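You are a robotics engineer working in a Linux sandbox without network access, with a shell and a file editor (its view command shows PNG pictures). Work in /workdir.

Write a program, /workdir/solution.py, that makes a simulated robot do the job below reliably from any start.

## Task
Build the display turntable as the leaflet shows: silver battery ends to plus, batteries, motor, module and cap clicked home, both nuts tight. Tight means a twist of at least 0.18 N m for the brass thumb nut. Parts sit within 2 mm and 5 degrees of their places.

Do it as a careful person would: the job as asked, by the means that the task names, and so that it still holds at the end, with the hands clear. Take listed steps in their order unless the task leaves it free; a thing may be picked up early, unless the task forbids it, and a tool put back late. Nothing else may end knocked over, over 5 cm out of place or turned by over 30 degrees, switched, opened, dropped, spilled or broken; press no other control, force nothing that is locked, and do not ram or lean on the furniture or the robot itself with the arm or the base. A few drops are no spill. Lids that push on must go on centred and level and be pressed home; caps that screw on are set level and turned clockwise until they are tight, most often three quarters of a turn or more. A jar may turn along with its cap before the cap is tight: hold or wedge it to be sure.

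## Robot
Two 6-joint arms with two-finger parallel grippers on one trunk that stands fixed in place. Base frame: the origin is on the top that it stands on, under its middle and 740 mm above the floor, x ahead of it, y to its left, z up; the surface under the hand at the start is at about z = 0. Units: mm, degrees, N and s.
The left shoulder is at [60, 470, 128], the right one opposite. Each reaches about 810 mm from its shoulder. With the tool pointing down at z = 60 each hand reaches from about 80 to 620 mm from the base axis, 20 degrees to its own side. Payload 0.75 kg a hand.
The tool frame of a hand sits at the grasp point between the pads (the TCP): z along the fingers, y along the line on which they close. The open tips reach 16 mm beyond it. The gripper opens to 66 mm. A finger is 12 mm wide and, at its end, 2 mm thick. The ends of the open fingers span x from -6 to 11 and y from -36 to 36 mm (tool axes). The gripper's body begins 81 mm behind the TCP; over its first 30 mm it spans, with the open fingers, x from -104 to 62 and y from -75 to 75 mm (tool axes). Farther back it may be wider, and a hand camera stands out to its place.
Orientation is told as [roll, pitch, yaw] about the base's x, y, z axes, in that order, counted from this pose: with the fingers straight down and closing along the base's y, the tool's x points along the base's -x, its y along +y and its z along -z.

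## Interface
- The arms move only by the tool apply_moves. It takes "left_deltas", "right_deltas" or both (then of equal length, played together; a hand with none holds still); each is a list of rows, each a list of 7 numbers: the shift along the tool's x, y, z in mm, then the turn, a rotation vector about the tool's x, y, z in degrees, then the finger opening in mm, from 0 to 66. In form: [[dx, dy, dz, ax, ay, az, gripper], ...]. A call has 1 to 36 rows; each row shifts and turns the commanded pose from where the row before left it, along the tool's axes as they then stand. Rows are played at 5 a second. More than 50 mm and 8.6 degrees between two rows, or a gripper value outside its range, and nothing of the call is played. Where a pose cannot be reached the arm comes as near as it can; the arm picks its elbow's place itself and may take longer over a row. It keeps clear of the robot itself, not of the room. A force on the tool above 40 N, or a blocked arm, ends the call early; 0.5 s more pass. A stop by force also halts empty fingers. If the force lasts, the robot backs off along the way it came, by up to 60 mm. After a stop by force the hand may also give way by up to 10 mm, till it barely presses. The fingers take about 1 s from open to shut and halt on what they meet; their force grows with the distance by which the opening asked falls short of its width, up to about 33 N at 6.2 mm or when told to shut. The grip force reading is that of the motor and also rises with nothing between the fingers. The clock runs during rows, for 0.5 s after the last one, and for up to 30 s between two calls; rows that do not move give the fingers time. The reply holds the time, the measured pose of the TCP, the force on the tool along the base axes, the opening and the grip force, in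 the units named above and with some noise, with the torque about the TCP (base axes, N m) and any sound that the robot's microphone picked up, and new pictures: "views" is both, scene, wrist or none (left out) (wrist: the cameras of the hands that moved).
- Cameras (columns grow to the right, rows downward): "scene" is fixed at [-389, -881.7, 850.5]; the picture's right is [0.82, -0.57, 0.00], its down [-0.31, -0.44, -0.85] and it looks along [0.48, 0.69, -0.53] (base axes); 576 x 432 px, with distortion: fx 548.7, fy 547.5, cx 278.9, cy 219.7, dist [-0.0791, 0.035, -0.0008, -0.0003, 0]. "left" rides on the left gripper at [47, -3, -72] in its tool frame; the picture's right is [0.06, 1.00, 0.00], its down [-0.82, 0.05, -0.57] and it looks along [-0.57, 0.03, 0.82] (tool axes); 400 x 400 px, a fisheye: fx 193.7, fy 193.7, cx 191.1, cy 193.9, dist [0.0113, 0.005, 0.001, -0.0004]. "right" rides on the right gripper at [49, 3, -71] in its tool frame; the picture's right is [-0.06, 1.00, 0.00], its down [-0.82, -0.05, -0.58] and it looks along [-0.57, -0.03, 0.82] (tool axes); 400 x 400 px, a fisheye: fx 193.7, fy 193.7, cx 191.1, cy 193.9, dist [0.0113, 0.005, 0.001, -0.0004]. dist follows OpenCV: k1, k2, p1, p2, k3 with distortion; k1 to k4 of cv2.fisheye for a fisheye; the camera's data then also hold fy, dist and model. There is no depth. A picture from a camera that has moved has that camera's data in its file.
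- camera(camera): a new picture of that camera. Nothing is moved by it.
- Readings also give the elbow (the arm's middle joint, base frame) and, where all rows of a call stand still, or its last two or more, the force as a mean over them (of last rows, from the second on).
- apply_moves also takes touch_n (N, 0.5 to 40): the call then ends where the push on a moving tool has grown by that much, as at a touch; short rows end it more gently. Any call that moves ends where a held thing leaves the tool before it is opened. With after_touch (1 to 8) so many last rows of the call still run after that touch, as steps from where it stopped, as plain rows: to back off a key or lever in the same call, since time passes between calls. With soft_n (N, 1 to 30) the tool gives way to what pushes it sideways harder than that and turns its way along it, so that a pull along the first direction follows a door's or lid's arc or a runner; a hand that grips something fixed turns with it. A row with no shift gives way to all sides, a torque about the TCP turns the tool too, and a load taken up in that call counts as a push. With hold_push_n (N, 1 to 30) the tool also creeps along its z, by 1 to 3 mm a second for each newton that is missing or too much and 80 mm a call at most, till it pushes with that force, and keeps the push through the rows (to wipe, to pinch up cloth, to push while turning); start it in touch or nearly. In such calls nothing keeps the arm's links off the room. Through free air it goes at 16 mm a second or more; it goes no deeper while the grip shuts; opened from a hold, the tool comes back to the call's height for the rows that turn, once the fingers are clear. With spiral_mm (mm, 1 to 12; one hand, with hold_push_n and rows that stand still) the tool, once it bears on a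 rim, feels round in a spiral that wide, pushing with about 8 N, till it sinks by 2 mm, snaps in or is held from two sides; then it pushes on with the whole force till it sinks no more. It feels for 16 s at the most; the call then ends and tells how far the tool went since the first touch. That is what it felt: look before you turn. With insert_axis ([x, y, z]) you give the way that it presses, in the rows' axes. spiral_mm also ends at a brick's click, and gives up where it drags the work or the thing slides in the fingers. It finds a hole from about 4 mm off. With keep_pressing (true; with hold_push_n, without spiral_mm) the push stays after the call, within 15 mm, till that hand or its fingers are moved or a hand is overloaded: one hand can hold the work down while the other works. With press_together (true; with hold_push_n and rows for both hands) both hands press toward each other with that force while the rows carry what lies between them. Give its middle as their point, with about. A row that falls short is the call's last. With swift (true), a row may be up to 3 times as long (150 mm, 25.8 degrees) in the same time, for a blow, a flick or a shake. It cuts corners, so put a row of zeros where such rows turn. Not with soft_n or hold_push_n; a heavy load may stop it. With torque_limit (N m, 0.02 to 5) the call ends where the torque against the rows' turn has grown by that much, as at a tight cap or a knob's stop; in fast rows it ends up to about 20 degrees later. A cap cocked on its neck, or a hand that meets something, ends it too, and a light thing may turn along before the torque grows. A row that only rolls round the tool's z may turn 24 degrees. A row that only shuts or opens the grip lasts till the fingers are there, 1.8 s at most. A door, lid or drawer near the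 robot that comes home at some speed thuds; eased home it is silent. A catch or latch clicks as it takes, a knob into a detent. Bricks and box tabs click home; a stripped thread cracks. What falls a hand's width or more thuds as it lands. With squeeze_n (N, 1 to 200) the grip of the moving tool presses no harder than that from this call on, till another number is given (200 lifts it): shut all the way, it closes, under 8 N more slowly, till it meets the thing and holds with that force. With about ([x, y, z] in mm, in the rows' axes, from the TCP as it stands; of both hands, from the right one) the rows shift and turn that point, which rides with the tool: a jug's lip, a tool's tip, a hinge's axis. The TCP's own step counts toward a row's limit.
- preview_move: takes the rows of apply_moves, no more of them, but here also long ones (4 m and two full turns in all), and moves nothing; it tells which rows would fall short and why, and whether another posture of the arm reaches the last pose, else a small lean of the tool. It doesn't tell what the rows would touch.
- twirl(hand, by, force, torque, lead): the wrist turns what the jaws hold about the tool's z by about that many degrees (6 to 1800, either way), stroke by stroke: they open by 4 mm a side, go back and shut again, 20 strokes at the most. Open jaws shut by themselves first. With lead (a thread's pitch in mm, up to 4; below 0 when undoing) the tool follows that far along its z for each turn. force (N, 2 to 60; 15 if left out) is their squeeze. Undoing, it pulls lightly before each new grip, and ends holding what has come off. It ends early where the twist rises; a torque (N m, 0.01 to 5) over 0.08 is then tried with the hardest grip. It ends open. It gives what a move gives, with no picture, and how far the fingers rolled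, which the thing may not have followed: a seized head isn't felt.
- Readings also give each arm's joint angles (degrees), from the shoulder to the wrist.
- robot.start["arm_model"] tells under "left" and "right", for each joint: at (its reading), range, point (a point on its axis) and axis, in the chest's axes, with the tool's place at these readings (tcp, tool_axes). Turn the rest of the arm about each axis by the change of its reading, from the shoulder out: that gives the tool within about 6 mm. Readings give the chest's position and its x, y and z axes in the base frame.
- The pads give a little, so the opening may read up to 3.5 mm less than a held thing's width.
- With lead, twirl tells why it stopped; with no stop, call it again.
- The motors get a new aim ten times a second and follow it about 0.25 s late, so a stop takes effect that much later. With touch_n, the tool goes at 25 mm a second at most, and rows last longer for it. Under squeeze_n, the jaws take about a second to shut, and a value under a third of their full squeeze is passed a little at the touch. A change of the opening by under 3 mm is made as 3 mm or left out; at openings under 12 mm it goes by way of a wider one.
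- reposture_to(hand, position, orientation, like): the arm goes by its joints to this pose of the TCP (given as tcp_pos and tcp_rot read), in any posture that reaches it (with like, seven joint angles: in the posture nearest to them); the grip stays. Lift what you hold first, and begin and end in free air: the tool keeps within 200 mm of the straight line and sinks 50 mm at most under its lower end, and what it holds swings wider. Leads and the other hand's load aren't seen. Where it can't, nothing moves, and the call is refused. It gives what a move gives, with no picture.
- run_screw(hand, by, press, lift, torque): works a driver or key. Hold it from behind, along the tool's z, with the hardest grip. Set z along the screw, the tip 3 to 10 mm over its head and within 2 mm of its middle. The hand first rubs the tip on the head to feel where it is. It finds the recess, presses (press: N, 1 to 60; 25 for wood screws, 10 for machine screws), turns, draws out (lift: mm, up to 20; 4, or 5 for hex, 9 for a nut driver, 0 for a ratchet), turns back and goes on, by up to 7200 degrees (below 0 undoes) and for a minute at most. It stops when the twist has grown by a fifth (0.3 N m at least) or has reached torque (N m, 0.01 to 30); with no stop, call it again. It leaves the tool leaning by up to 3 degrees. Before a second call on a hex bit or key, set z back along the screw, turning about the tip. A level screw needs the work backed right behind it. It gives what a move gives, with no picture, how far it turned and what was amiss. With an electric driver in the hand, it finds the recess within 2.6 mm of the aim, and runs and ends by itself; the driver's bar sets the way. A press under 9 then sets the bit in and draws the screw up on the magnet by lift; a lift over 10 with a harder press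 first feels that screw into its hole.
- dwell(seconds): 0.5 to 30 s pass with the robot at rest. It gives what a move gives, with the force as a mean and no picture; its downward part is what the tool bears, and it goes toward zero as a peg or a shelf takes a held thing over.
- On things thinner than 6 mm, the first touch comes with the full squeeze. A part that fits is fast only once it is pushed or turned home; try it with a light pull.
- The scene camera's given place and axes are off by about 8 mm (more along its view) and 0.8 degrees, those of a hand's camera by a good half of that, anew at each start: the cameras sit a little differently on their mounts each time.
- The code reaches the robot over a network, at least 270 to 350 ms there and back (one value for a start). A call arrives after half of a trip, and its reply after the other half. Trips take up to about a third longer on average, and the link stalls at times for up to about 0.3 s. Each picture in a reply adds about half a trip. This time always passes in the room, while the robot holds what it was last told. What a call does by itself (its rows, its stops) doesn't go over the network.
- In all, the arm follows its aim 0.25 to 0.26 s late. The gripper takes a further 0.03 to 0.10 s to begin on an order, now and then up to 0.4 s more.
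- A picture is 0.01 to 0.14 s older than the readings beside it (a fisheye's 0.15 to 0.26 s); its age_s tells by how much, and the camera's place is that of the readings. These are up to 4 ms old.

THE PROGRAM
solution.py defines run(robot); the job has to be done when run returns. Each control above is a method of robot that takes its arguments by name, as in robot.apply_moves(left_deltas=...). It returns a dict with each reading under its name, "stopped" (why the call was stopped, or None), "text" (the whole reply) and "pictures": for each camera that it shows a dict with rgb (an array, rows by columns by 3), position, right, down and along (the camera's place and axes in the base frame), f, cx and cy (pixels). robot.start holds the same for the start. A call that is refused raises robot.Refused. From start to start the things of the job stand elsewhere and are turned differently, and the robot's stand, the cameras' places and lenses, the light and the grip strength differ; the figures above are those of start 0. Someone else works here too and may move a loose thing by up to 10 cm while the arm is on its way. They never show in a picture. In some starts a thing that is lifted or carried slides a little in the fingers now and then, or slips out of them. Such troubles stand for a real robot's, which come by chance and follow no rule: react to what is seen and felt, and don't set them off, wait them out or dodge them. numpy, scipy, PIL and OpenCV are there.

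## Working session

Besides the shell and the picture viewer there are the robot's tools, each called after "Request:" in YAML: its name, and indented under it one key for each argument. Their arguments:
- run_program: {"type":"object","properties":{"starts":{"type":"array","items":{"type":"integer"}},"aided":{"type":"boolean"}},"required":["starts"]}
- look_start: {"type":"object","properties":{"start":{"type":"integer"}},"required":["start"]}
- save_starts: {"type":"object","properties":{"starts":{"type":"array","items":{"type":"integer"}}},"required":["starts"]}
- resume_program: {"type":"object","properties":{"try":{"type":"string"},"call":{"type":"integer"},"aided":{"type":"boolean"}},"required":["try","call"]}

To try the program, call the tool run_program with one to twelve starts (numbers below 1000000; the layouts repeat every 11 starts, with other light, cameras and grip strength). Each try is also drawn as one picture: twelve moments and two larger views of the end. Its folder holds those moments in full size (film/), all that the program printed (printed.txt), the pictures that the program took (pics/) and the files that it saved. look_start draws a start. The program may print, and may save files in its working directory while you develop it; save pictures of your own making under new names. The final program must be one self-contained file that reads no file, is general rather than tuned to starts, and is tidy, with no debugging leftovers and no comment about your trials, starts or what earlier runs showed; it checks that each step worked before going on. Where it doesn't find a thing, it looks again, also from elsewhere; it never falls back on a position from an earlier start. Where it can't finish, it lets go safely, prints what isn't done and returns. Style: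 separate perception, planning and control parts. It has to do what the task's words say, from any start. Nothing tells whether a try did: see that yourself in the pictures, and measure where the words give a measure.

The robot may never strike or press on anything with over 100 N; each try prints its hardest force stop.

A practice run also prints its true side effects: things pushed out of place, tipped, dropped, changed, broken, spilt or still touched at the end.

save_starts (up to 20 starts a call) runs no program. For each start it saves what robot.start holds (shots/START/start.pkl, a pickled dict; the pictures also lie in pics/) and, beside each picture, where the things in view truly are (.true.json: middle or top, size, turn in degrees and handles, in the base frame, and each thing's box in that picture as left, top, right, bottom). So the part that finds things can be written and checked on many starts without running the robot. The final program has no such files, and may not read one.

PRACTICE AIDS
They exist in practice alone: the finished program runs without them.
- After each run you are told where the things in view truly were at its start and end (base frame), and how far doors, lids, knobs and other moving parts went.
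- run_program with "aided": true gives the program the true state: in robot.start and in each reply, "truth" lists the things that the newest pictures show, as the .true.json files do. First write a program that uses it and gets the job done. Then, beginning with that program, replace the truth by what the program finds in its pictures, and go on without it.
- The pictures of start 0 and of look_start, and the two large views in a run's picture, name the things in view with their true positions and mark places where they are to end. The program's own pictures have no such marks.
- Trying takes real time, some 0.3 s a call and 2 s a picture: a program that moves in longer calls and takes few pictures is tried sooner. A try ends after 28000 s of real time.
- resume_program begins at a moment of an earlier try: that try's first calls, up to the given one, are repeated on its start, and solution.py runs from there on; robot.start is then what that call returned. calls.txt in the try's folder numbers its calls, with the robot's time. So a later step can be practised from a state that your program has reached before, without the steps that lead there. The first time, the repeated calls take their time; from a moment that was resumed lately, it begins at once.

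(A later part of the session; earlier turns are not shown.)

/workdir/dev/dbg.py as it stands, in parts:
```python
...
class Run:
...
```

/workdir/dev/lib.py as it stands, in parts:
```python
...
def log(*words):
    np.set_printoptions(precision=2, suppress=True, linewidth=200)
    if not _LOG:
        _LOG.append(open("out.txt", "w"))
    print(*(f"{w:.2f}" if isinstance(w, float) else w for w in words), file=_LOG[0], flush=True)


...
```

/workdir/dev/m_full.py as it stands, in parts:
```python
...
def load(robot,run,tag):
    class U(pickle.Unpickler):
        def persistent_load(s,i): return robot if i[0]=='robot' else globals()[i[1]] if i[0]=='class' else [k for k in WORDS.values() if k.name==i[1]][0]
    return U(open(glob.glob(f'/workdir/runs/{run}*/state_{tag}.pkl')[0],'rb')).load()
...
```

```bash
cd /workdir && cat src/50_control.py src/60_crew.py
```

```text
# =====================================================================================
# Control
# =====================================================================================

class Arm:
    """One arm with its hand. Poses are true ones, as far as the calibration knows them.

    The joints are springs with friction: each stays put while the motor's aim is within a dead
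    band. A turn of the aim also shakes the wrist a little, so the last of a way is made of shifts.
    """

    STIFFNESS = np.array([43.0, 265.0, 227.0, 10.4, 37.0, 10.4]) * RAD  # N m per degree
    BORNE = 5.5  # N: an upward force that is more than the joints' friction

    def __init__(self, robot, side):
        self.robot, self.side = robot, side
        self.chain = Chain(robot.start, side)
        self.heard = ""
        self._take(robot.start)
        self._forget_aim()
        self.load = None               # the kind of part in the hand
        self.grasp = self.held = None  # its pose there: as it was gripped, and as last seen
        self.opening = float(np.clip(self.width, 0, 66))
        mount = inverse(self.chain.forward(self.joints)) @ camera_pose(robot.start["pictures"][side])
        self.calibration = Calibration(self.chain, mount)

    # ---- state

    @property
    def hand(self):
        return self.calibration.hand(self.joints)

    def _take(self, reply):
        side = self.side
        rotation = Rotation.from_euler("xyz", reply[side + "_tcp_rot"], degrees=True).as_matrix()
        coarse = np.array(reply[side + "_joint angles"], float)[JOINTS]
        tool = self.chain.base @ pose(rotation @ POINTING_DOWN, reply[side + "_tcp_pos"])
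        self.joints = self.chain.refine(tool, coarse)
        self.width = reply[side + "_gripper_width"]
        self.force = np.array(reply.get(side + "_mean force") or reply[side + "_force"], float)
        self.torque = np.array(reply[side + "_torque"], float)
        self.heard += str(reply.get("heard") or "")
        self.reply = reply

    def _forget_aim(self):
        """After a stop the motors' aim is only known to be about where the arm is."""
        self.aim, self.knows_aim = self.chain.holding(self.joints), False

    def miss(self, goal, point):
        """The way from a point of the tool to where it would be at that pose."""
        return carry(goal, point) - carry(self.hand, point)

    def has_lost_load(self):
        return self.load is not None and self.width < 0.5 * self.load.width

    def picture(self):
        return Picture(self.reply["pictures"][self.side], self.joints, self.width, self.calibration)

    def solve(self, frame, seed=None):
        """The readings at which the hand truly is at that pose, or None if out of reach."""
        joints = self.chain.inverse(frame, None if seed is None else seed + self.calibration.zeros)
        if joints is None:
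            return None
        joints = joints - self.calibration.zeros
        low, high = self.chain.limits.T
        return joints if ((joints > low + 3) & (joints < high - 3)).all() else None

    def jacobian(self, point):
        return self.chain.jacobian(self.joints + self.calibration.zeros, point)[0]

    # ---- calls to the robot

    def play(self, aims, opening=None, still=1, look=False):
        """Sends the motors' aim through these joint angles; returns a picture if asked to."""
        self.opening = self.opening if opening is None else float(np.clip(opening, 0, 66))
        steps, here, frame = [], self.aim, self.chain.forward(self.aim)
        for aim in aims:
            whole = gap(frame, self.chain.forward(aim))
            count = int(max(length(whole[:3]) / 44, length(whole[3:]) / 7.8, abs(aim - here).max() / 7.8)) + 1
            for joints in np.linspace(here, aim, count + 1)[1:]:
                step = gap(frame, self.chain.forward(joints))
                steps.append(np.r_[step[:3].round(1), step[3:].round(2)])  # as the robot rounds them
                frame = frame @ nudge(steps[-1])
            here = aim
        self._send(steps + [np.zeros(6)] * still, self.chain.refine(frame, here), look)
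        return self.picture() if look else None

    def roll(self, angle, rate=23.0, still=1, **options):
        """Turns the last joint alone, by at most `rate` degrees a row; clockwise is positive."""
        count = int(abs(angle) / rate) + 1
        stride = round(angle / count, 2)
        aim = self.chain.refine(self.chain.forward(self.aim) @ spin(count * stride),
                                self.aim + count * stride * self.chain.clockwise)
        self._send([np.r_[0, 0, 0, stride * Z]] * count + [np.zeros(6)] * still, aim, **options)

    def _send(self, steps, aim, look=False, **options):
        rows = [[*map(float, step), self.opening] for step in steps]
        for first in range(0, len(rows), 36):
            views = "wrist" if look and first + 36 >= len(rows) else "none"
            self._take(self.robot.apply_moves(
                **{self.side + "_deltas": rows[first:first + 36]}, views=views, **options))
            if self.reply["stopped"] or "short" in self.reply["text"]:
                self._forget_aim()
                raise Stopped(f"the {self.side} arm stopped: {self.reply['stopped'] or 'out of reach'}")
        self.aim = aim

    def reposture(self, joints):
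        """Goes to these joint angles in a way that leaves the motors' aim exactly known."""
        tool = inverse(self.chain.base) @ self.chain.forward(joints)
        angles = Rotation.from_matrix(tool[:3, :3] @ POINTING_DOWN).as_euler("xyz", degrees=True)
        self._take(self.robot.reposture_to(
            hand=self.side, position=tool[:3, 3].tolist(), orientation=angles.tolist(),
            like=np.insert(joints, 2, 0.0).tolist()))
        self.aim, self.knows_aim = np.array(joints), True

    def meets_own_body(self, frame):
        """Asks the robot whether a pose close to the arm's pedestal is barred."""
        inward = (self.chain.shoulder - frame[:3, 3]) * (X + Y)
        joints = self.solve(moved(frame, 4 * unit(inward))) if length(inward) < 235 else None
        if joints is None:
            return False
        row = [*map(float, gap(self.chain.forward(self.aim), self.chain.forward(joints))), 66.0]
        return "no clear posture" in self.robot.preview_move(**{self.side + "_deltas": [row]})["text"]

    def set_opening(self, opening):
        self.play([], opening, still=2)

    def look(self):
        return self.play([], still=2, look=True)

    # ---- free moves

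    def route(self, stops, stride=28.0):
        """Joint angles along a smooth way round the shoulder through these poses, or None."""
        way = [self.joints]
        for stop in stops:
            start, end = way[-1], self.solve(stop)
            if end is None:
                return None
            ends = [self.calibration.hand(q)[:3, 3] - self.chain.shoulder for q in (start, end)]
            polar = np.array([(length(v[:2]), heading(v) * RAD, v[2]) for v in ends])
            count = int(max(length(ends[1] - ends[0]) / stride, abs(end - start)[3:].max() / 6.5)) + 1
            for even in np.arange(1, count + 1) / count:
                share = even - 0.6 * np.sin(2 * np.pi * even) / (2 * np.pi) * (count > 3)
                radius, bearing, height = polar[0] + share * (polar[1] - polar[0])
                blend = start + share * (end - start)
                position = self.chain.shoulder + (radius * np.cos(bearing), radius * np.sin(bearing), height)
                joints = self.solve(pose(self.calibration.hand(blend)[:3, :3], position), blend)
                way.append(blend if joints is None else joints)
        return way[1:]

    def follow(self, way, opening=None, look=False):
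        return self.play([self.chain.holding(joints) for joints in way], opening, 3 if look else 1, look)

    def go(self, goal, opening=None, look=False, stride=28.0):
        way = self.route([goal], stride)
        if way is None:
            raise Trouble(f"the {self.side} arm cannot reach {goal[:3, 3].round()}")
        return self.follow(way, opening, look)

    def rise(self, height, look=False):
        """Lifts the hand straight up, as far as the arm reaches."""
        start, zeros, joints, aims = self.hand, self.calibration.zeros, self.joints, []
        for up in np.linspace(0, height, int(height / 8) + 2)[1:]:
            higher = moved(start, up * Z)
            if self.chain.stretch(higher) > 0.993:
                break
            joints = self.chain.refine(higher, joints + zeros) - zeros
            aims.append(self.chain.holding(joints, joints - self.joints))
        return self.play(aims, still=3 if look else 1, look=look)

    # ---- fine moves

    def align(self, goal, point):
        """Turns all joints so that the hand, and above all a point of it, comes to a pose close by.

        They are left ready to go on downward.
        """
        twist = turn_of(goal[:3, :3] @ self.hand[:3, :3].T)
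        motion = np.linalg.solve(self.jacobian(point), np.r_[self.miss(goal, point), twist])
        sinking = np.linalg.solve(self.jacobian(point), np.r_[-10 * Z, 0, 0, 0]) * (0, 1, 1, 0, 0, 0)
        self.play([self.chain.holding(self.joints + motion, way) for way in (motion, motion, sinking)])

    def glide(self, step, point):
        """Moves a point of the tool by a small step, without a turn of the aim.

        The waist's aim is taken across its dead band for that, or else to the middle of it.
        The straighter the arm is, the less of a step along it is made at once.
        """
        swing, command = self.jacobian(point)[:3, 0], self.chain.forward(self.aim)
        lead = (command - self.chain.forward(self.joints))[:3, 3] @ unit(swing)
        aside, radial = step @ unit(swing), np.cross(unit(swing), Z)
        most = 12 * (1 - self.chain.stretch(command))
        step = step + radial * (np.clip(step @ radial, -most, most) - step @ radial)
        if abs(aside) < 0.25:
            slack = -lead - aside
        else:
            slack = np.sign(aside) * max(self.chain.WAIST_FRICTION * length(swing) - np.sign(aside) * lead, 0)
        self.play([self.chain.refine(moved(command, step + slack * unit(swing)), self.aim)])

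    def descend(self, goal, point, height, steering=0.55, stride=2.5):
        """Lets a point of the tool sink to some height over its place, unless something bears it.

        `steering` is the share of its error to the side that each step makes good.
        Returns the height that it is at.
        """
        miss, lag = self.miss(goal, point), 0.0
        while -miss[2] > height + 0.6 and "snap" not in self.heard:
            down = np.clip(-miss[2] - height, 1.2, stride)
            self.glide(steering * miss * (X + Y) - down * Z, point)
            before, miss = miss, self.miss(goal, point)
            shortfall = 0.4 * down - (miss - before)[2]
            lag = max(lag + shortfall, 0)
            log("     glide", -miss, turn_of(self.hand[:3, :3] @ goal[:3, :3].T), self.force, lag, self.heard)
            if lag > 3.4 or (shortfall > 0 and self.force[2] > self.BORNE):
                break
        return -miss[2]

    def approach(self, goal, point, start, end):
        """Lines the hand up at one height over a pose, and comes down to another."""
        self.heard = ""
        self.align(moved(goal, start * Z), point)
        return self.descend(goal, point, end)

    def relax(self, opening=None):
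        self.play([self.chain.holding(self.joints)], opening, still=1 if opening is None else 2)

    def bear_down(self, force, point):
        """Aims the joints so that a point of the tool pushes straight down and gives way sideways."""
        jacobian = self.jacobian(point)
        lead = jacobian[2] * -force / (1000 * RAD * self.STIFFNESS)
        self.play([self.chain.holding(self.joints, np.linalg.solve(jacobian, np.r_[-Z, 0, 0, 0])) + lead])

    def push(self, goal, point, limit):
        """Pushes down ever harder, till something clicks or it holds against that force."""
        force, stalled, height = 6.0, 0, -self.miss(goal, point)[2]
        while stalled < 2 and height > -4.5 and "snap" not in self.heard:
            self.bear_down(force, point)
            before, height = height, -self.miss(goal, point)[2]
            log("     push", force, -self.miss(goal, point), self.force, self.heard)
            if before - height < 1.0:
                stalled += force >= limit
                force = min(force + 5, limit)
class Crew:
    """Both arms in the workplace: one works while the other keeps out of its way."""

    def __init__(self, robot):
        self.arms = [Arm(robot, side) for side in ("left", "right")]
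        self.workplace = None

    def nearest(self, point):
        return min(self.arms, key=lambda arm: length(point - arm.chain.shoulder))

    def get_clear(self, arm, opening):
        """Lifts a hand till it is in free air, with its fingers as they are and at that opening."""
        widest = max(opening, arm.width)
        heights = np.arange(0, 121, 15)
        height = next((up for up in heights if loaded_clearance(
            self.workplace, arm, moved(arm.hand, up * Z), widest) > (4 if arm.knows_aim else 15)), heights[-1])
        if height:
            arm.rise(height)
        if not arm.knows_aim:
            arm.reposture(arm.aim)

    def move(self, arm, goal, opening=None, look=False):
        opening = arm.opening if opening is None else opening
        self.get_clear(arm, opening)
        return arm.follow(plan_travel(self.workplace, arm, goal, opening), opening, look)

    def park(self, arm):
        if length((arm.hand - rest_pose(arm))[:3, 3]) > 50:
            self.move(arm, rest_pose(arm))

    def travel(self, arm, goal, opening=None, look=False):
        for other in self.arms:
            if other is not arm:
                self.park(other)
        return self.move(arm, goal, opening, look)

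    def view(self, arm, point, offset, roll, lean=(0, 0, 0)):
        """A list with a picture of a point, or an empty one if the arm cannot get there."""
        hand = viewpoint(self.workplace, arm, point, np.array(offset, float), roll, np.array(lean, float))
        try:
            return [] if hand is None else [self.travel(arm, hand, 66, look=True)]
        except Trouble as trouble:
            log("  no view", trouble)
            return []

    def close_views(self, arm, point, large=False):
        """Pictures of a point from two sides."""
        roll = np.clip(roll_of(arm, arm.hand), -90, 90)
        offsets = [(30, 0, 120), (30, 0, 95)] if large else [(0, 0, 70), (10, 0, 55)]
        pictures = self.view(arm, point, offsets[0], roll)
        for side in (-np.copysign(1, roll), np.copysign(1, roll)):
            if len(pictures) < 2:
                pictures += self.view(arm, point, offsets[1], roll + 85 * side)
        if not pictures:
            raise Trouble(f"the {arm.side} arm gets no view of {point.round()}")
        return pictures


class Scout:
    """Takes the cameras round the workplace and keeps the knowledge of it up to date."""

    # Views of the chassis that tell most about an arm: roll, distance and lean.
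    CALIBRATION_VIEWS = [(0, 150, (0, 0, 0)), (70, 140, (0, 0, 0)), (140, 140, (0, 0, 0)),
                         (30, 170, (0, 14, 0)), (0, 130, (20, 0, 0)), (0, 130, (-20, 0, 0)),
                         (-30, 120, (0, -24, 0)), (-70, 140, (0, 0, 0)), (-140, 140, (0, 0, 0))]

    def __init__(self, crew):
        self.crew = crew

    @property
    def workplace(self):
        return self.crew.workplace

    def get_bearings(self):
        """Calibrates both arms on the chassis and gives them one frame."""
        left, right = self.crew.arms
        for arm in (left, right):
            self._learn_fingers(arm, arm.picture())
            arm.reposture(arm.solve(rest_pose(arm)))
        for arm in (right, left):
            self._calibrate(arm)
        right.chain.relocate(left.calibration.chassis @ inverse(right.calibration.chassis))

    @staticmethod
    def _learn_fingers(arm, picture):
        fit = find_fingers(picture)
        if fit:
            arm.calibration.add_fingers(picture, fit)
            arm.calibration.solve()

    def _calibrate(self, arm):
        calibration, side = arm.calibration, np.sign(arm.chain.shoulder[1])
        self._learn_fingers(arm, arm.play([], 66, still=3, look=True))
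        for x, y in ((340, 90), (330, 20), (260, 60), (400, 160), (260, 160)):
            hand = aimed(arm, np.array([x, y * side, BOARD_TOP]), (35, 0, 200), 25 * side)
            while arm.chain.stretch(hand) > 0.97:
                hand = moved(hand, -10 * outward(arm, hand[:3, 3]))
            picture = arm.go(hand, look=True)
            fit = search_chassis(picture, chassis_guesses(picture))
            if fit:
                break
        else:
            raise Trouble(f"the {arm.side} hand's camera does not find the chassis")
        calibration.add_chassis(picture, fit)
        calibration.solve()
        for roll, distance, lean in self.CALIBRATION_VIEWS:
            self.crew.workplace = Workplace(calibration.chassis)
            for picture in self.crew.view(arm, carry(calibration.chassis, DECK * Z), (35, 0, distance), roll, lean):
                if not calibration.finger_views:
                    self._learn_fingers(arm, picture)
                    picture.locate(calibration)
                fit = (search_chassis(picture, [calibration.chassis])
                       or search_chassis(picture, chassis_guesses(picture)))
                if fit:
                    calibration.add_chassis(picture, fit)
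                    calibration.solve()
        log("calibrated", arm.side, calibration.values, len(calibration.chassis_views), len(calibration.finger_views))
        if len(calibration.chassis_views) < 4 or not calibration.finger_views:
            raise Trouble(f"the {arm.side} arm could not be calibrated")
        self.crew.workplace = Workplace(calibration.chassis)
        if arm.side == "right":
            self.crew.park(arm)

    def survey(self, stagger=0.0):
        """Looks over the whole bench for the parts that are still needed."""
        points, pictures = survey_points(self.workplace, stagger), []
        for arm in self.crew.arms:
            share = [point for point in points if self.crew.nearest(point) is arm]
            for point in share[::1 if arm.side == "left" else -1]:
                pictures += self.crew.view(arm, point, (20, 0, 155), 60 * stagger)
        self.workplace.loose = []
        self.workplace.note(take_stock(self.workplace, pictures, [kind for kind, _ in LEAFLET]))
        log("SURVEY", len(pictures), [(p.kind.name, p.position.round().tolist(), round(p.score, 2)) for p in self.workplace.loose])

    def look_around(self, kind, point):
        """Searches the surroundings of a point for a kind of part."""
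        arm, pictures = self.crew.nearest(point), []
        for roll, offset in ((-110, (-10, 0, 125)), (0, (-10, 0, 125)), (110, (-10, 0, 125))):
            pictures += self.crew.view(arm, point, offset, roll)
        self.workplace.note(take_stock(self.workplace, pictures, [kind]))

    def inspect(self, arm, part):
        """Takes a close look at a part and its neighbours; returns the part as it is now."""
        kind, spot = part.kind, part.middle
        pictures = self.crew.close_views(arm, part.position + kind.height * Z, kind.radius > 50)
        kinds = {other.kind for other in self.workplace.loose if length(other.middle - spot) < 220}
        found = take_stock(self.workplace, pictures, kinds, spot)
        log("  inspect", arm.side, [(p.kind.name, p.position.round(1).tolist(), round(tilt_of(p.pose)), round(p.score, 2)) for p in found])
        self.workplace.forget(part)
        self.workplace.note(found)
        same = [other for other in found if other.kind is kind and length(other.middle - spot) < 30]
        if not same:
            if not any(other.kind is kind or other.overlaps(part) for other in found) and part.score > 0.45:
                self.look_around(kind, spot)
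            raise Trouble(f"the {kind.name} is not where it was seen")
        return max(same, key=lambda other: other.score)

    def check_chassis(self, pictures, hiders=()):
        """Follows small shifts of the chassis; tells whether the pictures show it."""
        chassis = refit_chassis(self.workplace, pictures, hiders)
        if chassis is not None:
            self.workplace.move_chassis(chassis)
        return chassis is not None

    def seat_error(self, arm, kind, seat, play=0.0):
        """The six-vector by which a part is off its seat, or None if a close look does not show it there.

        `play` is how far over the seat it may stand.
        """
        top = carry(self.workplace.chassis @ seat, kind.height * Z)
        pictures = self.crew.close_views(arm, top, kind.radius > 50)
        self.check_chassis(pictures, [(kind.shape, self.workplace.chassis @ seat)])
        fit = max((find_in_seat(self.workplace, kind, seat @ shift(0, 0, up), pictures)
                   for up in np.arange(0, play + 1, 3)), key=lambda fit: fit.score)
        return gap(self.workplace.chassis @ seat, fit.pose) if fit.score > 0.3 else None

    def square_turn(self):
        """How the square that takes the platter is turned on the chassis."""
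        gear = next(part for part in self.workplace.built if part.kind is RED)
        top = carry(gear.pose, 48 * Z)
        pictures = self.crew.close_views(self.crew.nearest(top), top)
        self.check_chassis(pictures)
        return spin(heading((inverse(self.workplace.chassis) @ find_square(gear.pose, pictures))[:3, 0]))
```

```bash
cd /workdir && cat src/70_builder.py dev/m_full.py dev/dbg.py dev/s.sh dev/ed.py
```

```text
class Handler:
    """Picks parts up, brings them to places and lets them go."""

    # Where to try, in mm from the aim, when a part does not go on.
    PECKS = [0 * X, 0 * X, *(1.5 * circle(6)[[0, 3, 1, 4, 2, 5]])]
    PUSHING = 31.0  # N

    def __init__(self, crew, scout):
        self.crew, self.scout = crew, scout
        self.origin = None  # where the last part was picked up

    @property
    def workplace(self):
        return self.crew.workplace

    def pick(self, arm, part, grip):
        kind, workplace = part.kind, self.workplace
        workplace.mishaps.append(part.pose @ grip)
        hover = within_reach(workplace, arm, moved(part.pose @ grip, 45 * Z))
        opening = widest_opening(workplace, hover, kind, (30, 20, 14, 9), part)
        if not track(part, self.crew.travel(arm, hover, opening, look=True)):
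            raise Trouble(f"the {kind.name} has moved")
        self._straddle(arm, part, grip)
        before, opening = inverse(arm.hand) @ part.pose, arm.opening
        arm.set_opening(0)
        picture = arm.look()
        log("  closed", arm.width, arm.force)
        if not -3.5 < arm.width - kind.width < 1.5:
            arm.set_opening(opening)
            raise Trouble(f"the fingers missed the {kind.name}")
        workplace.forget(part)
        arm.load, arm.grasp, self.origin = kind, squared_up(kind, before), part.pose
        self.check_load(arm, picture)
        arm.grasp = arm.held
        self.check_load(arm, arm.rise(30, look=True))
        workplace.mishaps.pop()

    def _straddle(self, arm, part, grip):
        """Brings the open fingers down on both sides of a part."""
        for _ in range(3):
            goal = part.pose @ grip
            opening = widest_opening(self.workplace, goal, part.kind, (16, 12, 9), part)
            arm.go(moved(goal, 22 * Z), opening, stride=14)
            arm.approach(goal, PAD, 15, 0)
            track(part, arm.look())
            miss = arm.miss(part.pose @ grip, PAD) @ arm.hand[:3, :3]
            log("  miss", miss, arm.force)
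            if (abs(miss) < (1.8, 3.5, 2.5)).all():
                return
            arm.rise(22)
        raise Trouble(f"the fingers do not get down to the {part.kind.name}")

    @staticmethod
    def check_load(arm, picture):
        """Makes sure that the part is still in the hand, and finds how it sits there.

        Tells whether it has slid.
        """
        if arm.has_lost_load():
            raise Trouble(f"the {arm.load.name} has slipped out")
        arm.held, has_slid = find_in_hand(arm.load, arm.grasp, picture)
        if has_slid:
            log("  SLID")
            arm.grasp = arm.held
        return has_slid

    def bring(self, arm, target, symmetry, height):
        """Takes the load to some height over a target; returns the turn of it chosen, and a picture."""
        for _ in range(3):
            hands = [turned @ inverse(arm.held) for turned in turns_of(target, symmetry)]
            goal = easiest(self.workplace, arm, hands, arm.load.width + 4, slack=2.0)[1]
            if goal is None:
                raise Trouble(f"the {arm.load.name} cannot be put there as it is held")
            turned = goal @ arm.held
            picture = self.crew.travel(arm, within_reach(self.workplace, arm, moved(goal, height * Z)), look=True)
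            if not self.check_load(arm, picture):
                break
        return turned, picture

    def put_down(self, arm, spot):
        """Stands the load on a free spot."""
        target, _ = self.bring(arm, spot, 1 if spot is self.origin else 24, 26)
        arm.approach(target @ inverse(arm.held), arm.held[:3, 3], 18, 4)
        self.let_down(arm)

    def let_down(self, arm):
        """Lowers the load where it is till something bears it, and lets it go."""
        kind, place = arm.load, arm.hand @ arm.held
        floor = self.workplace.floor(place[:3, 3])
        arm.heard = ""
        arm.descend(moved(arm.hand, (floor - place[2, 3]) * Z), arm.held[:3, 3], -6, steering=0, stride=2)
        place = arm.hand @ arm.held
        self.release(arm)
        self.workplace.note([Part(kind, shift(*place[:2, 3], floor) @ spin(heading(place[:3, 0])))])

    def release(self, arm):
        opening = widest_opening(self.workplace, arm.hand, arm.load, (16, 12, 9, 6))
        arm.load = None
        arm.relax()
        arm.set_opening(opening)
        arm.rise(30)

    def insert(self, arm, seat, standing_off=0.0):
        """Puts the load into its seat on the chassis, or on it if it stands off by so much.

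        Returns the turn of the seat that it chose.
        """
        kind, workplace = arm.load, self.workplace
        hover = kind.guide + kind.overhang + 24
        for peck in self.PECKS:
            target, picture = self.bring(arm, workplace.chassis @ seat, kind.symmetry, hover)
            seat = inverse(workplace.chassis) @ target
            self.scout.check_chassis([picture], [(kind.shape, arm.hand @ arm.held)])
            target = moved(workplace.chassis @ seat, peck)
            with suppress(Stopped):
                if self._line_up(arm, target, hover - 8) and self._enter(arm, target, standing_off):
                    self.release(arm)
                    return seat
            arm.rise(max(hover - (arm.hand @ arm.held - target)[2, 3], 2))
        raise Trouble(f"the {kind.name} does not go into its place")

    def _line_up(self, arm, target, height):
        """Brings the load down to just over what it goes on; tells whether it is in line there."""
        guide = arm.load.guide
        for _ in range(3):
            arm.approach(target @ inverse(arm.held), arm.held[:3, 3], height, guide + 9)
            if self.check_load(arm, arm.look()):
                return False
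            goal, point = target @ inverse(arm.held), arm.held[:3, 3]
            arm.descend(goal, point, guide + 1.5)
            log("  at", -arm.miss(goal, point))
            if length(arm.miss(goal, point)[:2]) < 1.1:
                return True
            arm.rise(height - guide + 3)
        return False

    def _enter(self, arm, target, standing_off):
        """Lets the load down, and pushes it if it has to click; tells whether it went on."""
        kind, goal, point = arm.load, target @ inverse(arm.held), arm.held[:3, 3]
        height = arm.descend(goal, point, -3.5 if kind.clicks else standing_off - 3, steering=0, stride=2)
        log("  down", height, arm.heard)
        if arm.has_lost_load() or height > (kind.guide - 1.5 if kind.clicks else standing_off + 2.2):
            return False
        if kind.clicks:
            with suppress(Stopped):
                arm.push(goal, point, self.PUSHING)
        return True

    def press_home(self, arm, kind, seat):
        """Presses a part that stands in its seat with the shut fingertips."""
        crown = self.workplace.chassis @ seat @ shift(*kind.crown)
        hands = [turned @ spin(90) @ pitch(lean) @ pose(POINTING_DOWN) @ shift(*-Fingers.TIP)
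                 for turned in turns_of(crown, kind.grip_turns) for lean in LEANS[:5]]
        goal = easiest(self.workplace, arm, hands, 0, slack=2.0)[1]
        if goal is None:
            raise Trouble(f"the {kind.name} cannot be pressed")
        self.crew.travel(arm, within_reach(self.workplace, arm, moved(goal, (kind.guide + 24) * Z)), 0)
        with suppress(Stopped):
            arm.approach(goal, Fingers.TIP, kind.guide + 16, -3)
            arm.push(goal, Fingers.TIP, self.PUSHING + 3)
        height = -arm.miss(goal, Fingers.TIP)[2]
        arm.relax()
        arm.rise(25)
        if "snap" not in arm.heard and height > 1.5:
            raise Trouble(f"the {kind.name} does not click home")


class NutDriver:
    """Turns a thumb nut down its stud with the wrist, and tight."""

    STROKE = 300.0       # degrees
    SINKS = 0.8          # mm a stroke
    START = 6.0          # mm over the plate, where the thread takes the nut
    TIGHT = 0.31         # N m as read; a third of it is the wrist's own friction
    AMPLE = 0.36
    GRIP = np.array([0.0, 0.0, Fingers.TIP_Z + NUT.tips])  # the nut's underside, from the tool

    def __init__(self, crew, scout, seat):
        self.crew, self.scout, self.seat = crew, scout, seat
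        self.arm = crew.nearest(self.foot)

    @property
    def foot(self):
        return carry(self.crew.workplace.chassis, self.seat[:3, 3])

    def drive(self):
        self.run_down(np.clip(self.height(), 0.3, self.START))
        twist = self.tighten()
        if self.height() > 2.5 or twist < self.TIGHT:
            raise Trouble("the nut is not tight")
        return True

    def height(self):
        """How far the nut stands over the plate."""
        error = self.scout.seat_error(self.arm, NUT, self.seat, play=self.START)
        if error is None:
            raise Trouble("the nut is not to be seen on its stud")
        return error[2]

    def hand_at(self, height, roll):
        return aimed(self.arm, self.foot + height * Z, self.GRIP, roll)

    def come_down(self, height, roll):
        arm, goal = self.arm, self.hand_at(height, roll)
        hover = within_reach(self.crew.workplace, arm, moved(goal, 26 * Z))
        self.crew.travel(arm, hover, NUT.width + 14)
        arm.approach(goal, self.GRIP, 16, 1)

    def grip(self, height):
        arm = self.arm
        for _ in range(3):
            goal = self.hand_at(height, roll_of(arm, arm.hand))
            if length(arm.miss(goal, self.GRIP)) > 1.2:
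                arm.align(goal, self.GRIP)
        log("  grip", -arm.miss(goal, self.GRIP))
        arm.set_opening(0)
        if not -3.5 < arm.width - NUT.width < 1.5:
            self.let_go()
            raise Trouble("the fingers missed the nut")
        arm.bear_down(3, self.GRIP)

    def let_go(self):
        self.arm.relax(NUT.width + 9)

    def run_down(self, height):
        """Turns the nut till it meets resistance."""
        arm = self.arm
        self.come_down(height, self.STROKE / 2)
        for _ in range(12):
            self.grip(height)
            try:
                arm.roll(self.STROKE, rate=23 if height > 2 else 12, torque_limit=0.08)
            except Stopped:
                log("  snug", height, carry(arm.hand, self.GRIP) - self.foot, arm.joints[5], arm.torque[2], arm.width)
                self.let_go()
                return arm.rise(20)
            log("  stroke", height, carry(arm.hand, self.GRIP) - self.foot, arm.joints[5], arm.torque[2], arm.width)
            self.let_go()
            height = max(height - self.SINKS, 0.3)
            arm.roll(-self.STROKE)
        arm.rise(20)
        raise Trouble("the nut does not run down its thread")

    def tighten(self):
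        """Short twists, since the hand rolls off a nut that no longer turns; returns the hardest."""
        arm, hardest = self.arm, 0.0
        self.come_down(0.3, 30)
        for _ in range(4):
            self.grip(0.3)
            for _ in range(3):
                arm.roll(5, rate=3, still=0)
                log("  twist", arm.torque[2], (arm.aim - arm.joints) @ arm.chain.clockwise, carry(arm.hand, self.GRIP) - self.foot, arm.width)
                hardest = max(hardest, arm.torque[2])
            self.let_go()
            if hardest > self.AMPLE:
                break
        arm.rise(20)
        return hardest


class Builder:
    """Works through the leaflet, step by step."""

    def __init__(self, robot):
        self.crew = Crew(robot)
        self.scout = Scout(self.crew)
        self.handler = Handler(self.crew, self.scout)
        self.steps = list(LEAFLET)
        self.surveys = 0

    @property
    def workplace(self):
        return self.crew.workplace

    def build(self):
        self.scout.get_bearings()
        self.scout.survey()
        while self.steps:
            self.install(*self.steps[0])
            self.steps.pop(0)

    def install(self, kind, seat):
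        if kind is PLATTER:
            seat = seat @ self.persist(self.scout.square_turn, 3)
        arm, seat = self.persist(lambda: self.deliver(kind, seat), 10)
        if kind.clicks and "snap" not in arm.heard:
            self.persist(lambda: self.handler.press_home(arm, kind, seat) or True, 3)
        if kind is NUT:
            self.persist(NutDriver(self.crew, self.scout, seat).drive, 3)
        else:
            error = self.scout.seat_error(arm, kind, seat)
            if error is None or length(error[:3]) > 2.5 or length(error[3:]) > 6:
                log("NOT SEATED?")
        self.workplace.built.append(Part(kind, self.workplace.chassis @ seat))
        self.workplace.loose = [part for part in self.workplace.loose if self.workplace.needed(part.kind)]

    def persist(self, action, attempts):
        """Repeats an action till it returns a result."""
        last = None
        for _ in range(attempts):
            try:
                result = action()
                if result is not None:
                    return result
            except Trouble as trouble:
                print(f"Trying again: {trouble}.")
                log("TROUBLE", trouble)
                last = trouble
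                self.empty_hands()
        raise last or Trouble("a part does not get nearer to its seat")

    def deliver(self, kind, seat):
        """Takes a part toward its seat; once it is there, returns the arm and the seat's turn."""
        arm, part = self.choose(kind, seat)
        part = self.scout.inspect(arm, part)
        way = plan_delivery(self.workplace, arm, self.crew.arms, part, self.workplace.chassis @ seat)
        log("PLAN", kind.name, arm.side, way.cost, way.grip is not None and angle_between(way.grip[:3, 2], -Z), way.stopover is not None and way.stopover[:3, 3])
        if way.grip is None:
            raise Trouble(f"no way to grip the {kind.name} is free")
        self.handler.pick(arm, part, way.grip)
        if way.stopover is not None:
            return self.handler.put_down(arm, way.stopover)
        return arm, self.handler.insert(arm, seat, NutDriver.START if kind is NUT else 0.0)

    def choose(self, kind, seat):
        """The arm and the part that suit a step best."""
        for _ in range(2):
            if not self.workplace.candidates(kind):
                self.surveys += 1
                self.scout.survey(stagger=(0.0, 1.0, -1.0, 0.5)[self.surveys % 4])
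        pairs = [(arm, part) for part in self.workplace.candidates(kind) for arm in self.crew.arms]
        if not pairs:
            raise Trouble(f"no {kind.name} is to be seen")
        target = self.workplace.chassis @ seat

        def cost(pair):
            arm, part = pair
            direct = plan_carry(self.workplace, arm, part, target, kind.symmetry, 2 * RELAY_COST).cost
            return min(direct, RELAY_COST + 1 + length(part.position - arm.chain.shoulder) / 200)

        return min(pairs, key=cost)

    def empty_hands(self):
        """After a trouble: puts down a part that is still held, and notes where a lost one fell."""
        for arm in self.crew.arms:
            spots = free_spots(self.workplace, Part(arm.load, arm.hand), [arm])[:3] if arm.load else []
            for spot in [*spots, self.handler.origin]:
                if arm.load and not arm.has_lost_load():
                    with suppress(Trouble):
                        self.handler.put_down(arm, spot)
            if arm.has_lost_load():
                below = (arm.hand @ arm.grasp)[:3, 3] * (X + Y)
                self.workplace.loose.append(Part(arm.load, shift(*below[:2], self.workplace.floor(below))))
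                log("LOST", arm.load.name, arm.hand[:3, 3], carry(inverse(self.workplace.chassis), below))
                arm.load = None
            elif arm.load:
                self.handler.let_down(arm)

    def withdraw(self):
        with suppress(Trouble):
            self.empty_hands()
        for arm in self.crew.arms:
            with suppress(Trouble):
                self.crew.park(arm)


def run(robot):
    builder = Builder(robot)
    try:
        builder.build()
    except (Trouble, robot.Refused) as trouble:
        print(f"Stopped: {trouble}.")
        print("Not done:", ", ".join(kind.name for kind, _ in builder.steps))
    if builder.workplace:
        builder.withdraw()
from rec import Rec
import pickle, json, glob, time, traceback
WORDS={'battery':BATTERY,'module':MODULE,'motor':MOTOR,'white':WHITE,'yellow':YELLOW,'blue':BLUE,'red d':RED,'top plate':PLATE,'nut':NUT,'ball':BALL,'platter':PLATTER,'cap':CAP}
class Pk(pickle.Pickler):
    def persistent_id(s,o):
        if isinstance(o,Kind): return ('kind',o.name)
        if isinstance(o,Rec): return ('robot',)
        if isinstance(o,type) and o.__name__ in globals() and globals()[o.__name__] is o and o is not Rec and o.__module__==Kind.__module__: return ('class',o.__name__)
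    def reducer_override(s,o):
        if type(o).__module__==Kind.__module__ and not isinstance(o,type) and hasattr(o,'__dict__'):
            d={k:v for k,v in o.__dict__.items() if k not in('_slopes','clear')}|({'_slopes':{}} if isinstance(o,Picture) else {})
            return object.__new__,(type(o),),d
        return NotImplemented
def load(robot,run,tag):
    class U(pickle.Unpickler):
        def persistent_load(s,i): return robot if i[0]=='robot' else globals()[i[1]] if i[0]=='class' else [k for k in WORDS.values() if k.name==i[1]][0]
    return U(open(glob.glob(f'/workdir/runs/{run}*/state_{tag}.pkl')[0],'rb')).load()
_install=Builder.install; _run=run; T0=time.time()
WP=[None]
def install(self,kind,seat):
    WP[0]=self
    robot=self.crew.arms[0].robot; i=len(LEAFLET)-len(self.steps)
    with open(f'state_{i}.pkl','wb') as f: Pk(f).dump(self)
    log('STEP',i,kind.name,'call',robot.n,'sim',max(a.reply['time_s'] for a in self.crew.arms),'wall',time.time()-T0,'cpu',time.process_time())
    _install(self,kind,seat)
Builder.install=install
CAP_S=3800; CAP_T=9; TR=[0]; _eh=Builder.empty_hands
def eh(self): TR[0]+=1; _eh(self)
Builder.empty_hands=eh
_take=Arm._take; KNOWN=('stops so far','time_s','left_','right_','chest','left joints','right joints','pictures','truth')
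def take(self,reply):
    _take(self,reply)
    if reply['time_s']>CAP_S or TR[0]>CAP_T: raise RuntimeError('DEV CAP')
    x=[l for l in reply['text'].splitlines() if not l.startswith(KNOWN)]
    if x and x!=['heard: snap'] and self.robot.n: log('  !!',self.robot.n,x,self.hand[:3,3],self.width)
Arm._take=take
_check=Handler.check_load
def check_load(arm,picture):
    g0=arm.grasp; res=_check(arm,picture); k=arm.load; arm.robot.note('inhand',kind=k.name,side=arm.side,grasp=g0,held=arm.held); TT=arm.reply.get('truth') or []
    T=[t for t in TT if any(w in t['name'] and v is k for w,v in WORDS.items()) and abs(t['centre'][2]-arm.hand[2,3])<28 and length(np.subtract(t['centre'],arm.hand[:3,3]))<50]
    C=[t for t in TT if 'chassis' in t['name']]; e=''
    if T and C:
        w=WP[0].workplace; est=carry(inverse(w.chassis)@arm.hand@arm.held,(0,0,k.height/2)); tr=turn(Z*(-90-C[0]['yaw']))@(np.array(T[0]['centre'])-(*C[0]['centre'][:2],0))
        xa=unit((inverse(w.chassis)@arm.hand)[:3,0]*(X+Y)); d=est-tr
        if length(tr[:2])<110: e=f'ERR {arm.side} {k.name}| {d[0]:.2f} {d[1]:.2f} {d[2]:.2f} {d@xa:.2f} {d@np.cross(xa,Z):.2f}'
    log('    pic',arm.robot.n,'held',arm.held[:3,3],'tilt',tilt_of(arm.hand@arm.held),'w',arm.width,[(t['centre'],t['tilt']) for t in T],e)
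    return res
Handler.check_load=staticmethod(check_load)
RESUME=None
def run(robot):
    robot=Rec(robot)
    try:
        if RESUME:
            b=load(robot,*RESUME)
            while b.steps: b.install(*b.steps[0]); b.steps.pop(0)
            b.withdraw()
        else: _run(robot)
    except Exception: log(traceback.format_exc()); print(traceback.format_exc()[-150:])
    import resource; log('END',robot.n,time.time()-T0,'cpu',time.process_time(),'MB',resource.getrusage(0).ru_maxrss//1000)
"""helpers for full runs: R=Run('029_start14'); R.pic(n) -> Picture of call n; R.w(step)"""
from tools import *
import glob,pickle,lib
KINDS={k.name:k for k,_ in LEAFLET}
class U(pickle.Unpickler):
    def persistent_load(s,i): return None if i[0]=='robot' else getattr(lib,i[1]) if i[0]=='class' else KINDS[i[1]]
class Run:
    def __init__(s,run,lo=0,hi=10**9):
        s.dir=glob.glob(f'/workdir/runs/{run}*')[0]; s.log={}; s.notes=[]
        with open(s.dir+'/log.pkl','rb') as f:
            while True:
                try: e=pickle.load(f)
                except (EOFError,pickle.UnpicklingError): break
                if e["name"].startswith("note"): s.notes.append(e)
                elif lo<=e["n"]<=hi and e["reply"]: s.log[e["n"]]=e
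                if e['n']>hi: break
        s.b=s.state(min(int(p.split('_')[-1][:-4]) for p in glob.glob(s.dir+'/state_*.pkl')))
        s.arms={a.side:a for a in s.b.crew.arms}
    def state(s,i): return U(open(f'{s.dir}/state_{i}.pkl','rb')).load()
    def w(s,i): return s.state(i).crew.workplace
    def pic(s,n):
        r=s.log[n]['reply']; side=[k for k in r['pictures'] if k in s.arms][0]; a=s.arms[side]; a._take(r); p=a.picture(); p.side=side; p.n=n; p.truth=r.get('truth'); return p
    def pics(s,lo=0,hi=10**9): return [s.pic(n) for n,e in s.log.items() if lo<=n<=hi and n and e['reply'].get('pictures')]
    def hand(s,n,side): a=s.arms[side]; a._take(s.log[n]['reply']); return a.hand
#!/bin/bash
# summary of a run's out.txt: s.sh 032_start17 [from step]
f=$(ls -d /workdir/runs/$1*)/out.txt
awk -v s="${2:-0}" '/^STEP/{on=($2>=s)} on' $f | grep "STEP\|PLAN\|TROUBLE\|LOST\|SEATED\|SLID\|seated\|!!\|pushed\|down\|blocked\|snug\|stroke\|twist\|square\|tight\|no view\|END\|Error" | sed 's/np.float64//g' | cut -c1-${3:-130}
def sub(path, old, new, count=1):
    path='/workdir/src/'+path+'.py' if '/' not in path else path
    s=open(path).read()
    assert s.count(old)>=1, (path, old)
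    assert count!=1 or s.count(old)==1, (path, old, s.count(old))
    open(path,'w').write(s.replace(old,new))
def block(path, start, end, new):
    """replaces from `start` up to (not including) `end`"""
    path='/workdir/src/'+path+'.py' if '/' not in path else path
    s=open(path).read()
    assert s.count(start)==1, (start, s.count(start))
    i=s.index(start); j=len(s) if end is None else s.index(end,i+len(start))
    open(path,'w').write(s[:i]+new+s[j:])
```

```bash
cd /workdir
cat dev/tools.py; cat dev/rec.py; cat dev/mk_layouts.py; cd dev; python3 -c "
from dbg import *
for s in (13,16,18,19,20,21):
    R=Run('035_start%d'%s,0,-1) if 0 else None
import pickle,glob
for s in (13,16,18,19,20,21):
    n=0;k=0
    with open(glob.glob('/workdir/runs/035_start%d'%s)[0]+'/log.pkl','rb') as f:
        while True:
            try: e=pickle.load(f)
            except Exception: break
            n+=1; k+=e['name'].startswith('note')
    print(s,n,k)
"; df -h /workdir | tail -1
```

```text
from lib import *
import lib, rec, pickle, time
np.set_printoptions(precision=2,suppress=True,linewidth=200)
class Fake:
    def __init__(s,start): s.start=start
def pictures_of(log):
    """arms, [(side, Picture, entry)]"""
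    arms={s:Arm(Fake(log[0]['reply']),s) for s in('left','right')};out=[]
    for e in log:
        r=e['reply']
        if not r or 'left_tcp_pos' not in r: continue
        for s,c in r['pictures'].items():
            if s in arms:
                a=arms[s];a._take(r);out.append((s,Picture(c,a.joints,a.width,a.calibration),e))
    return arms,out
def draw(p,items,k=3,crop=True,size=None,pad=25):
    im=cv2.resize(p.rgb,None,fx=k,fy=k,interpolation=cv2.INTER_CUBIC);U=[]
    for it,col in zip(items,[(255,0,255),(0,255,0),(0,255,255),(255,255,0)]*9):
        sh,fr=it[:2];c=visible_contour(sh,fr,p,it[2] if len(it)>2 else ());uv=p.project(carry(fr,c[0]));U.append(uv)
        for a in uv: cv2.circle(im,tuple(((a+.5)*k-.5).round().astype(int)),1 if k>4 else 0,col,-1)
    if crop and len(U[0]):
        m=(U[0].min(0)+U[0].max(0))/2*k;h=int((np.ptp(U[0],axis=0).max()/2+pad)*k)
        im=cv2.getRectSubPix(im,(2*h,2*h),(float(round(m[0]))+.5,float(round(m[1]))+.5))
    return cv2.resize(im,(size,size),interpolation=cv2.INTER_AREA) if size else im
def sheet(ims,cols,path='/workdir/pics/a.png'):
    ims=list(ims)
    while len(ims)%cols: ims.append(ims[0]*0)
    cv2.imwrite(path,np.vstack([np.hstack(ims[i:i+cols]) for i in range(0,len(ims),cols)])[:,:,::-1])
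def label(im,t):
    im=np.ascontiguousarray(im);cv2.putText(im,t,(2,13),0,.45,(0,0,0),3);cv2.putText(im,t,(2,13),0,.45,(255,255,255),1);return im
def calibrated(run):
    """arms, pictures with the note of their call; calibration redone from 'calib' pictures"""
    import os
    log=rec.read(run);arms,P=pictures_of(log)
    notes={e['n']:e for e in log if e['name'].startswith('note')}
    cache=f'/workdir/dev/cal_{run}.pkl'
    if os.path.exists(cache): vals=pickle.load(open(cache,'rb'))
    else:
        vals={}
        for side,a in arms.items():
            c=a.calibration;ps=[(p,e) for s,p,e in P if s==side]
            f=find_fingers(ps[0][0]);c.add_fingers(ps[0][0],f);c.solve()
            for p,e in ps:
                if notes.get(e['n'],{}).get('name')!='note:calib': continue
                p.locate(c)
                f=(c.chassis_views and search_chassis(p,[c.chassis])) or search_chassis(p,chassis_guesses(p))
                if f: c.add_chassis(p,f);c.solve()
            vals[side]=c.values
        pickle.dump(vals,open(cache,'wb'))
    out=[]
    for s,a in arms.items(): a.calibration.adopt(vals[s])
    for s,p,e in P:
        p.locate(arms[s].calibration);p.side=s;p.n=e['n'];n=notes.get(e['n'],{})
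        p.tag=n.get('name','note:')[5:];p.thing=n.get('args',{}).get('thing');p.truth=e['reply'].get('truth');out.append(p)
    return arms,out
def crop(p,point,mm,size):
    uv=p.project(np.array(point,float));h=mm/length(p.eye-point)*p.focal[0]
    k=size/(2*h);M=np.array([[k,0,size/2-k*uv[0]],[0,k,size/2-k*uv[1]]])
    return cv2.warpAffine(p.rgb,M,(size,size),flags=cv2.INTER_CUBIC)
def uncache(ps):
    for p in ps:
        p._slopes={}
        for k in('light','tone','paints'): p.__dict__.pop(k,None)
def ground_view(p,centre,size,height,scale):
    pts,px=p.plan(centre,size,height,scale); return cv2.remap(p.rgb,px,None,cv2.INTER_LINEAR),px,pts
def finger_mask(p): return p.clear
import pickle, time
class Rec:
    """Logs every call and reply of a try."""
    def __init__(s, robot):
        s._r=robot; s.start=robot.start; s.Refused=robot.Refused
        s._f=open('log.pkl','wb'); s.n=0; s.t0=time.time(); s._put('start',{},robot.start)
    def _put(s,name,k,r):
        pickle.dump(dict(name=name,args=k,reply=r,n=s.n,wall=time.time()-s.t0),s._f); s._f.flush()
    def __getattr__(s,name):
        def call(**k):
            s.n+=1
            r=getattr(s._r,name)(**k); s._put(name,k,r); return r
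        return call
    def note(s,tag,**k): s._put('note:'+tag,k,None)
def read(run):
    import glob
    p=glob.glob(f'/workdir/runs/{run}*/log.pkl')[0]
    out=[]
    with open(p,'rb') as f:
        while True:
            try: out.append(pickle.load(f))
            except (EOFError,pickle.UnpicklingError): return out
"""true layouts with perceived poses -> layouts.pkl"""
from data import *
lib.log=lambda *a: None
out={}
for run,start in RUNS:
    arms,P,T,C=dataset(run,start); w=Workplace(C); parts=[]
    for t in T:
        k=t['kind']; c=np.array(t['centre']); 
        if t['tilt']<4 or k is BALL or (k is BATTERY and t['tilt']<4):
            fr=shift(c[0],c[1],round(t['foot_top_z'][0]))@spin(t['yaw']); src='true'
            if k in (MODULE,PLATE,PLATTER,BATTERY): src='yaw?'
        else: fr=None; src='none'
        if src!='true':
            ps=sorted([p for p in P if p.tag not in('calib','') and length((p.eye-c)[:2])<160],key=lambda p:length(p.eye-c))[:3]
            ps=[p for p in ps if p.side==ps[0].side]
            found=[q for q in take_stock(w,ps,[k],c) if q.kind is k and length((q.middle-c)[:2])<35]
            if not found and k is CAP: pass
            if found: fr=max(found,key=lambda q:q.score).pose; src='seen'
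            uncache(ps)
        print(start%11,k.name,c,t['tilt'],t['yaw'],src,None if fr is None else (round(tilt_of(fr)),round(heading(fr[:3,0]))),flush=True)
        if fr is not None: parts.append((k.name,fr))
    out[start%11]=(C,parts)
    pickle.dump(out,open('layouts.pkl','wb'))
13 331 13
16 325 14
18 1402 110
19 1668 155
20 1468 154
21 236 12
/dev/vda        252G  5.8G   76G   8% /
```

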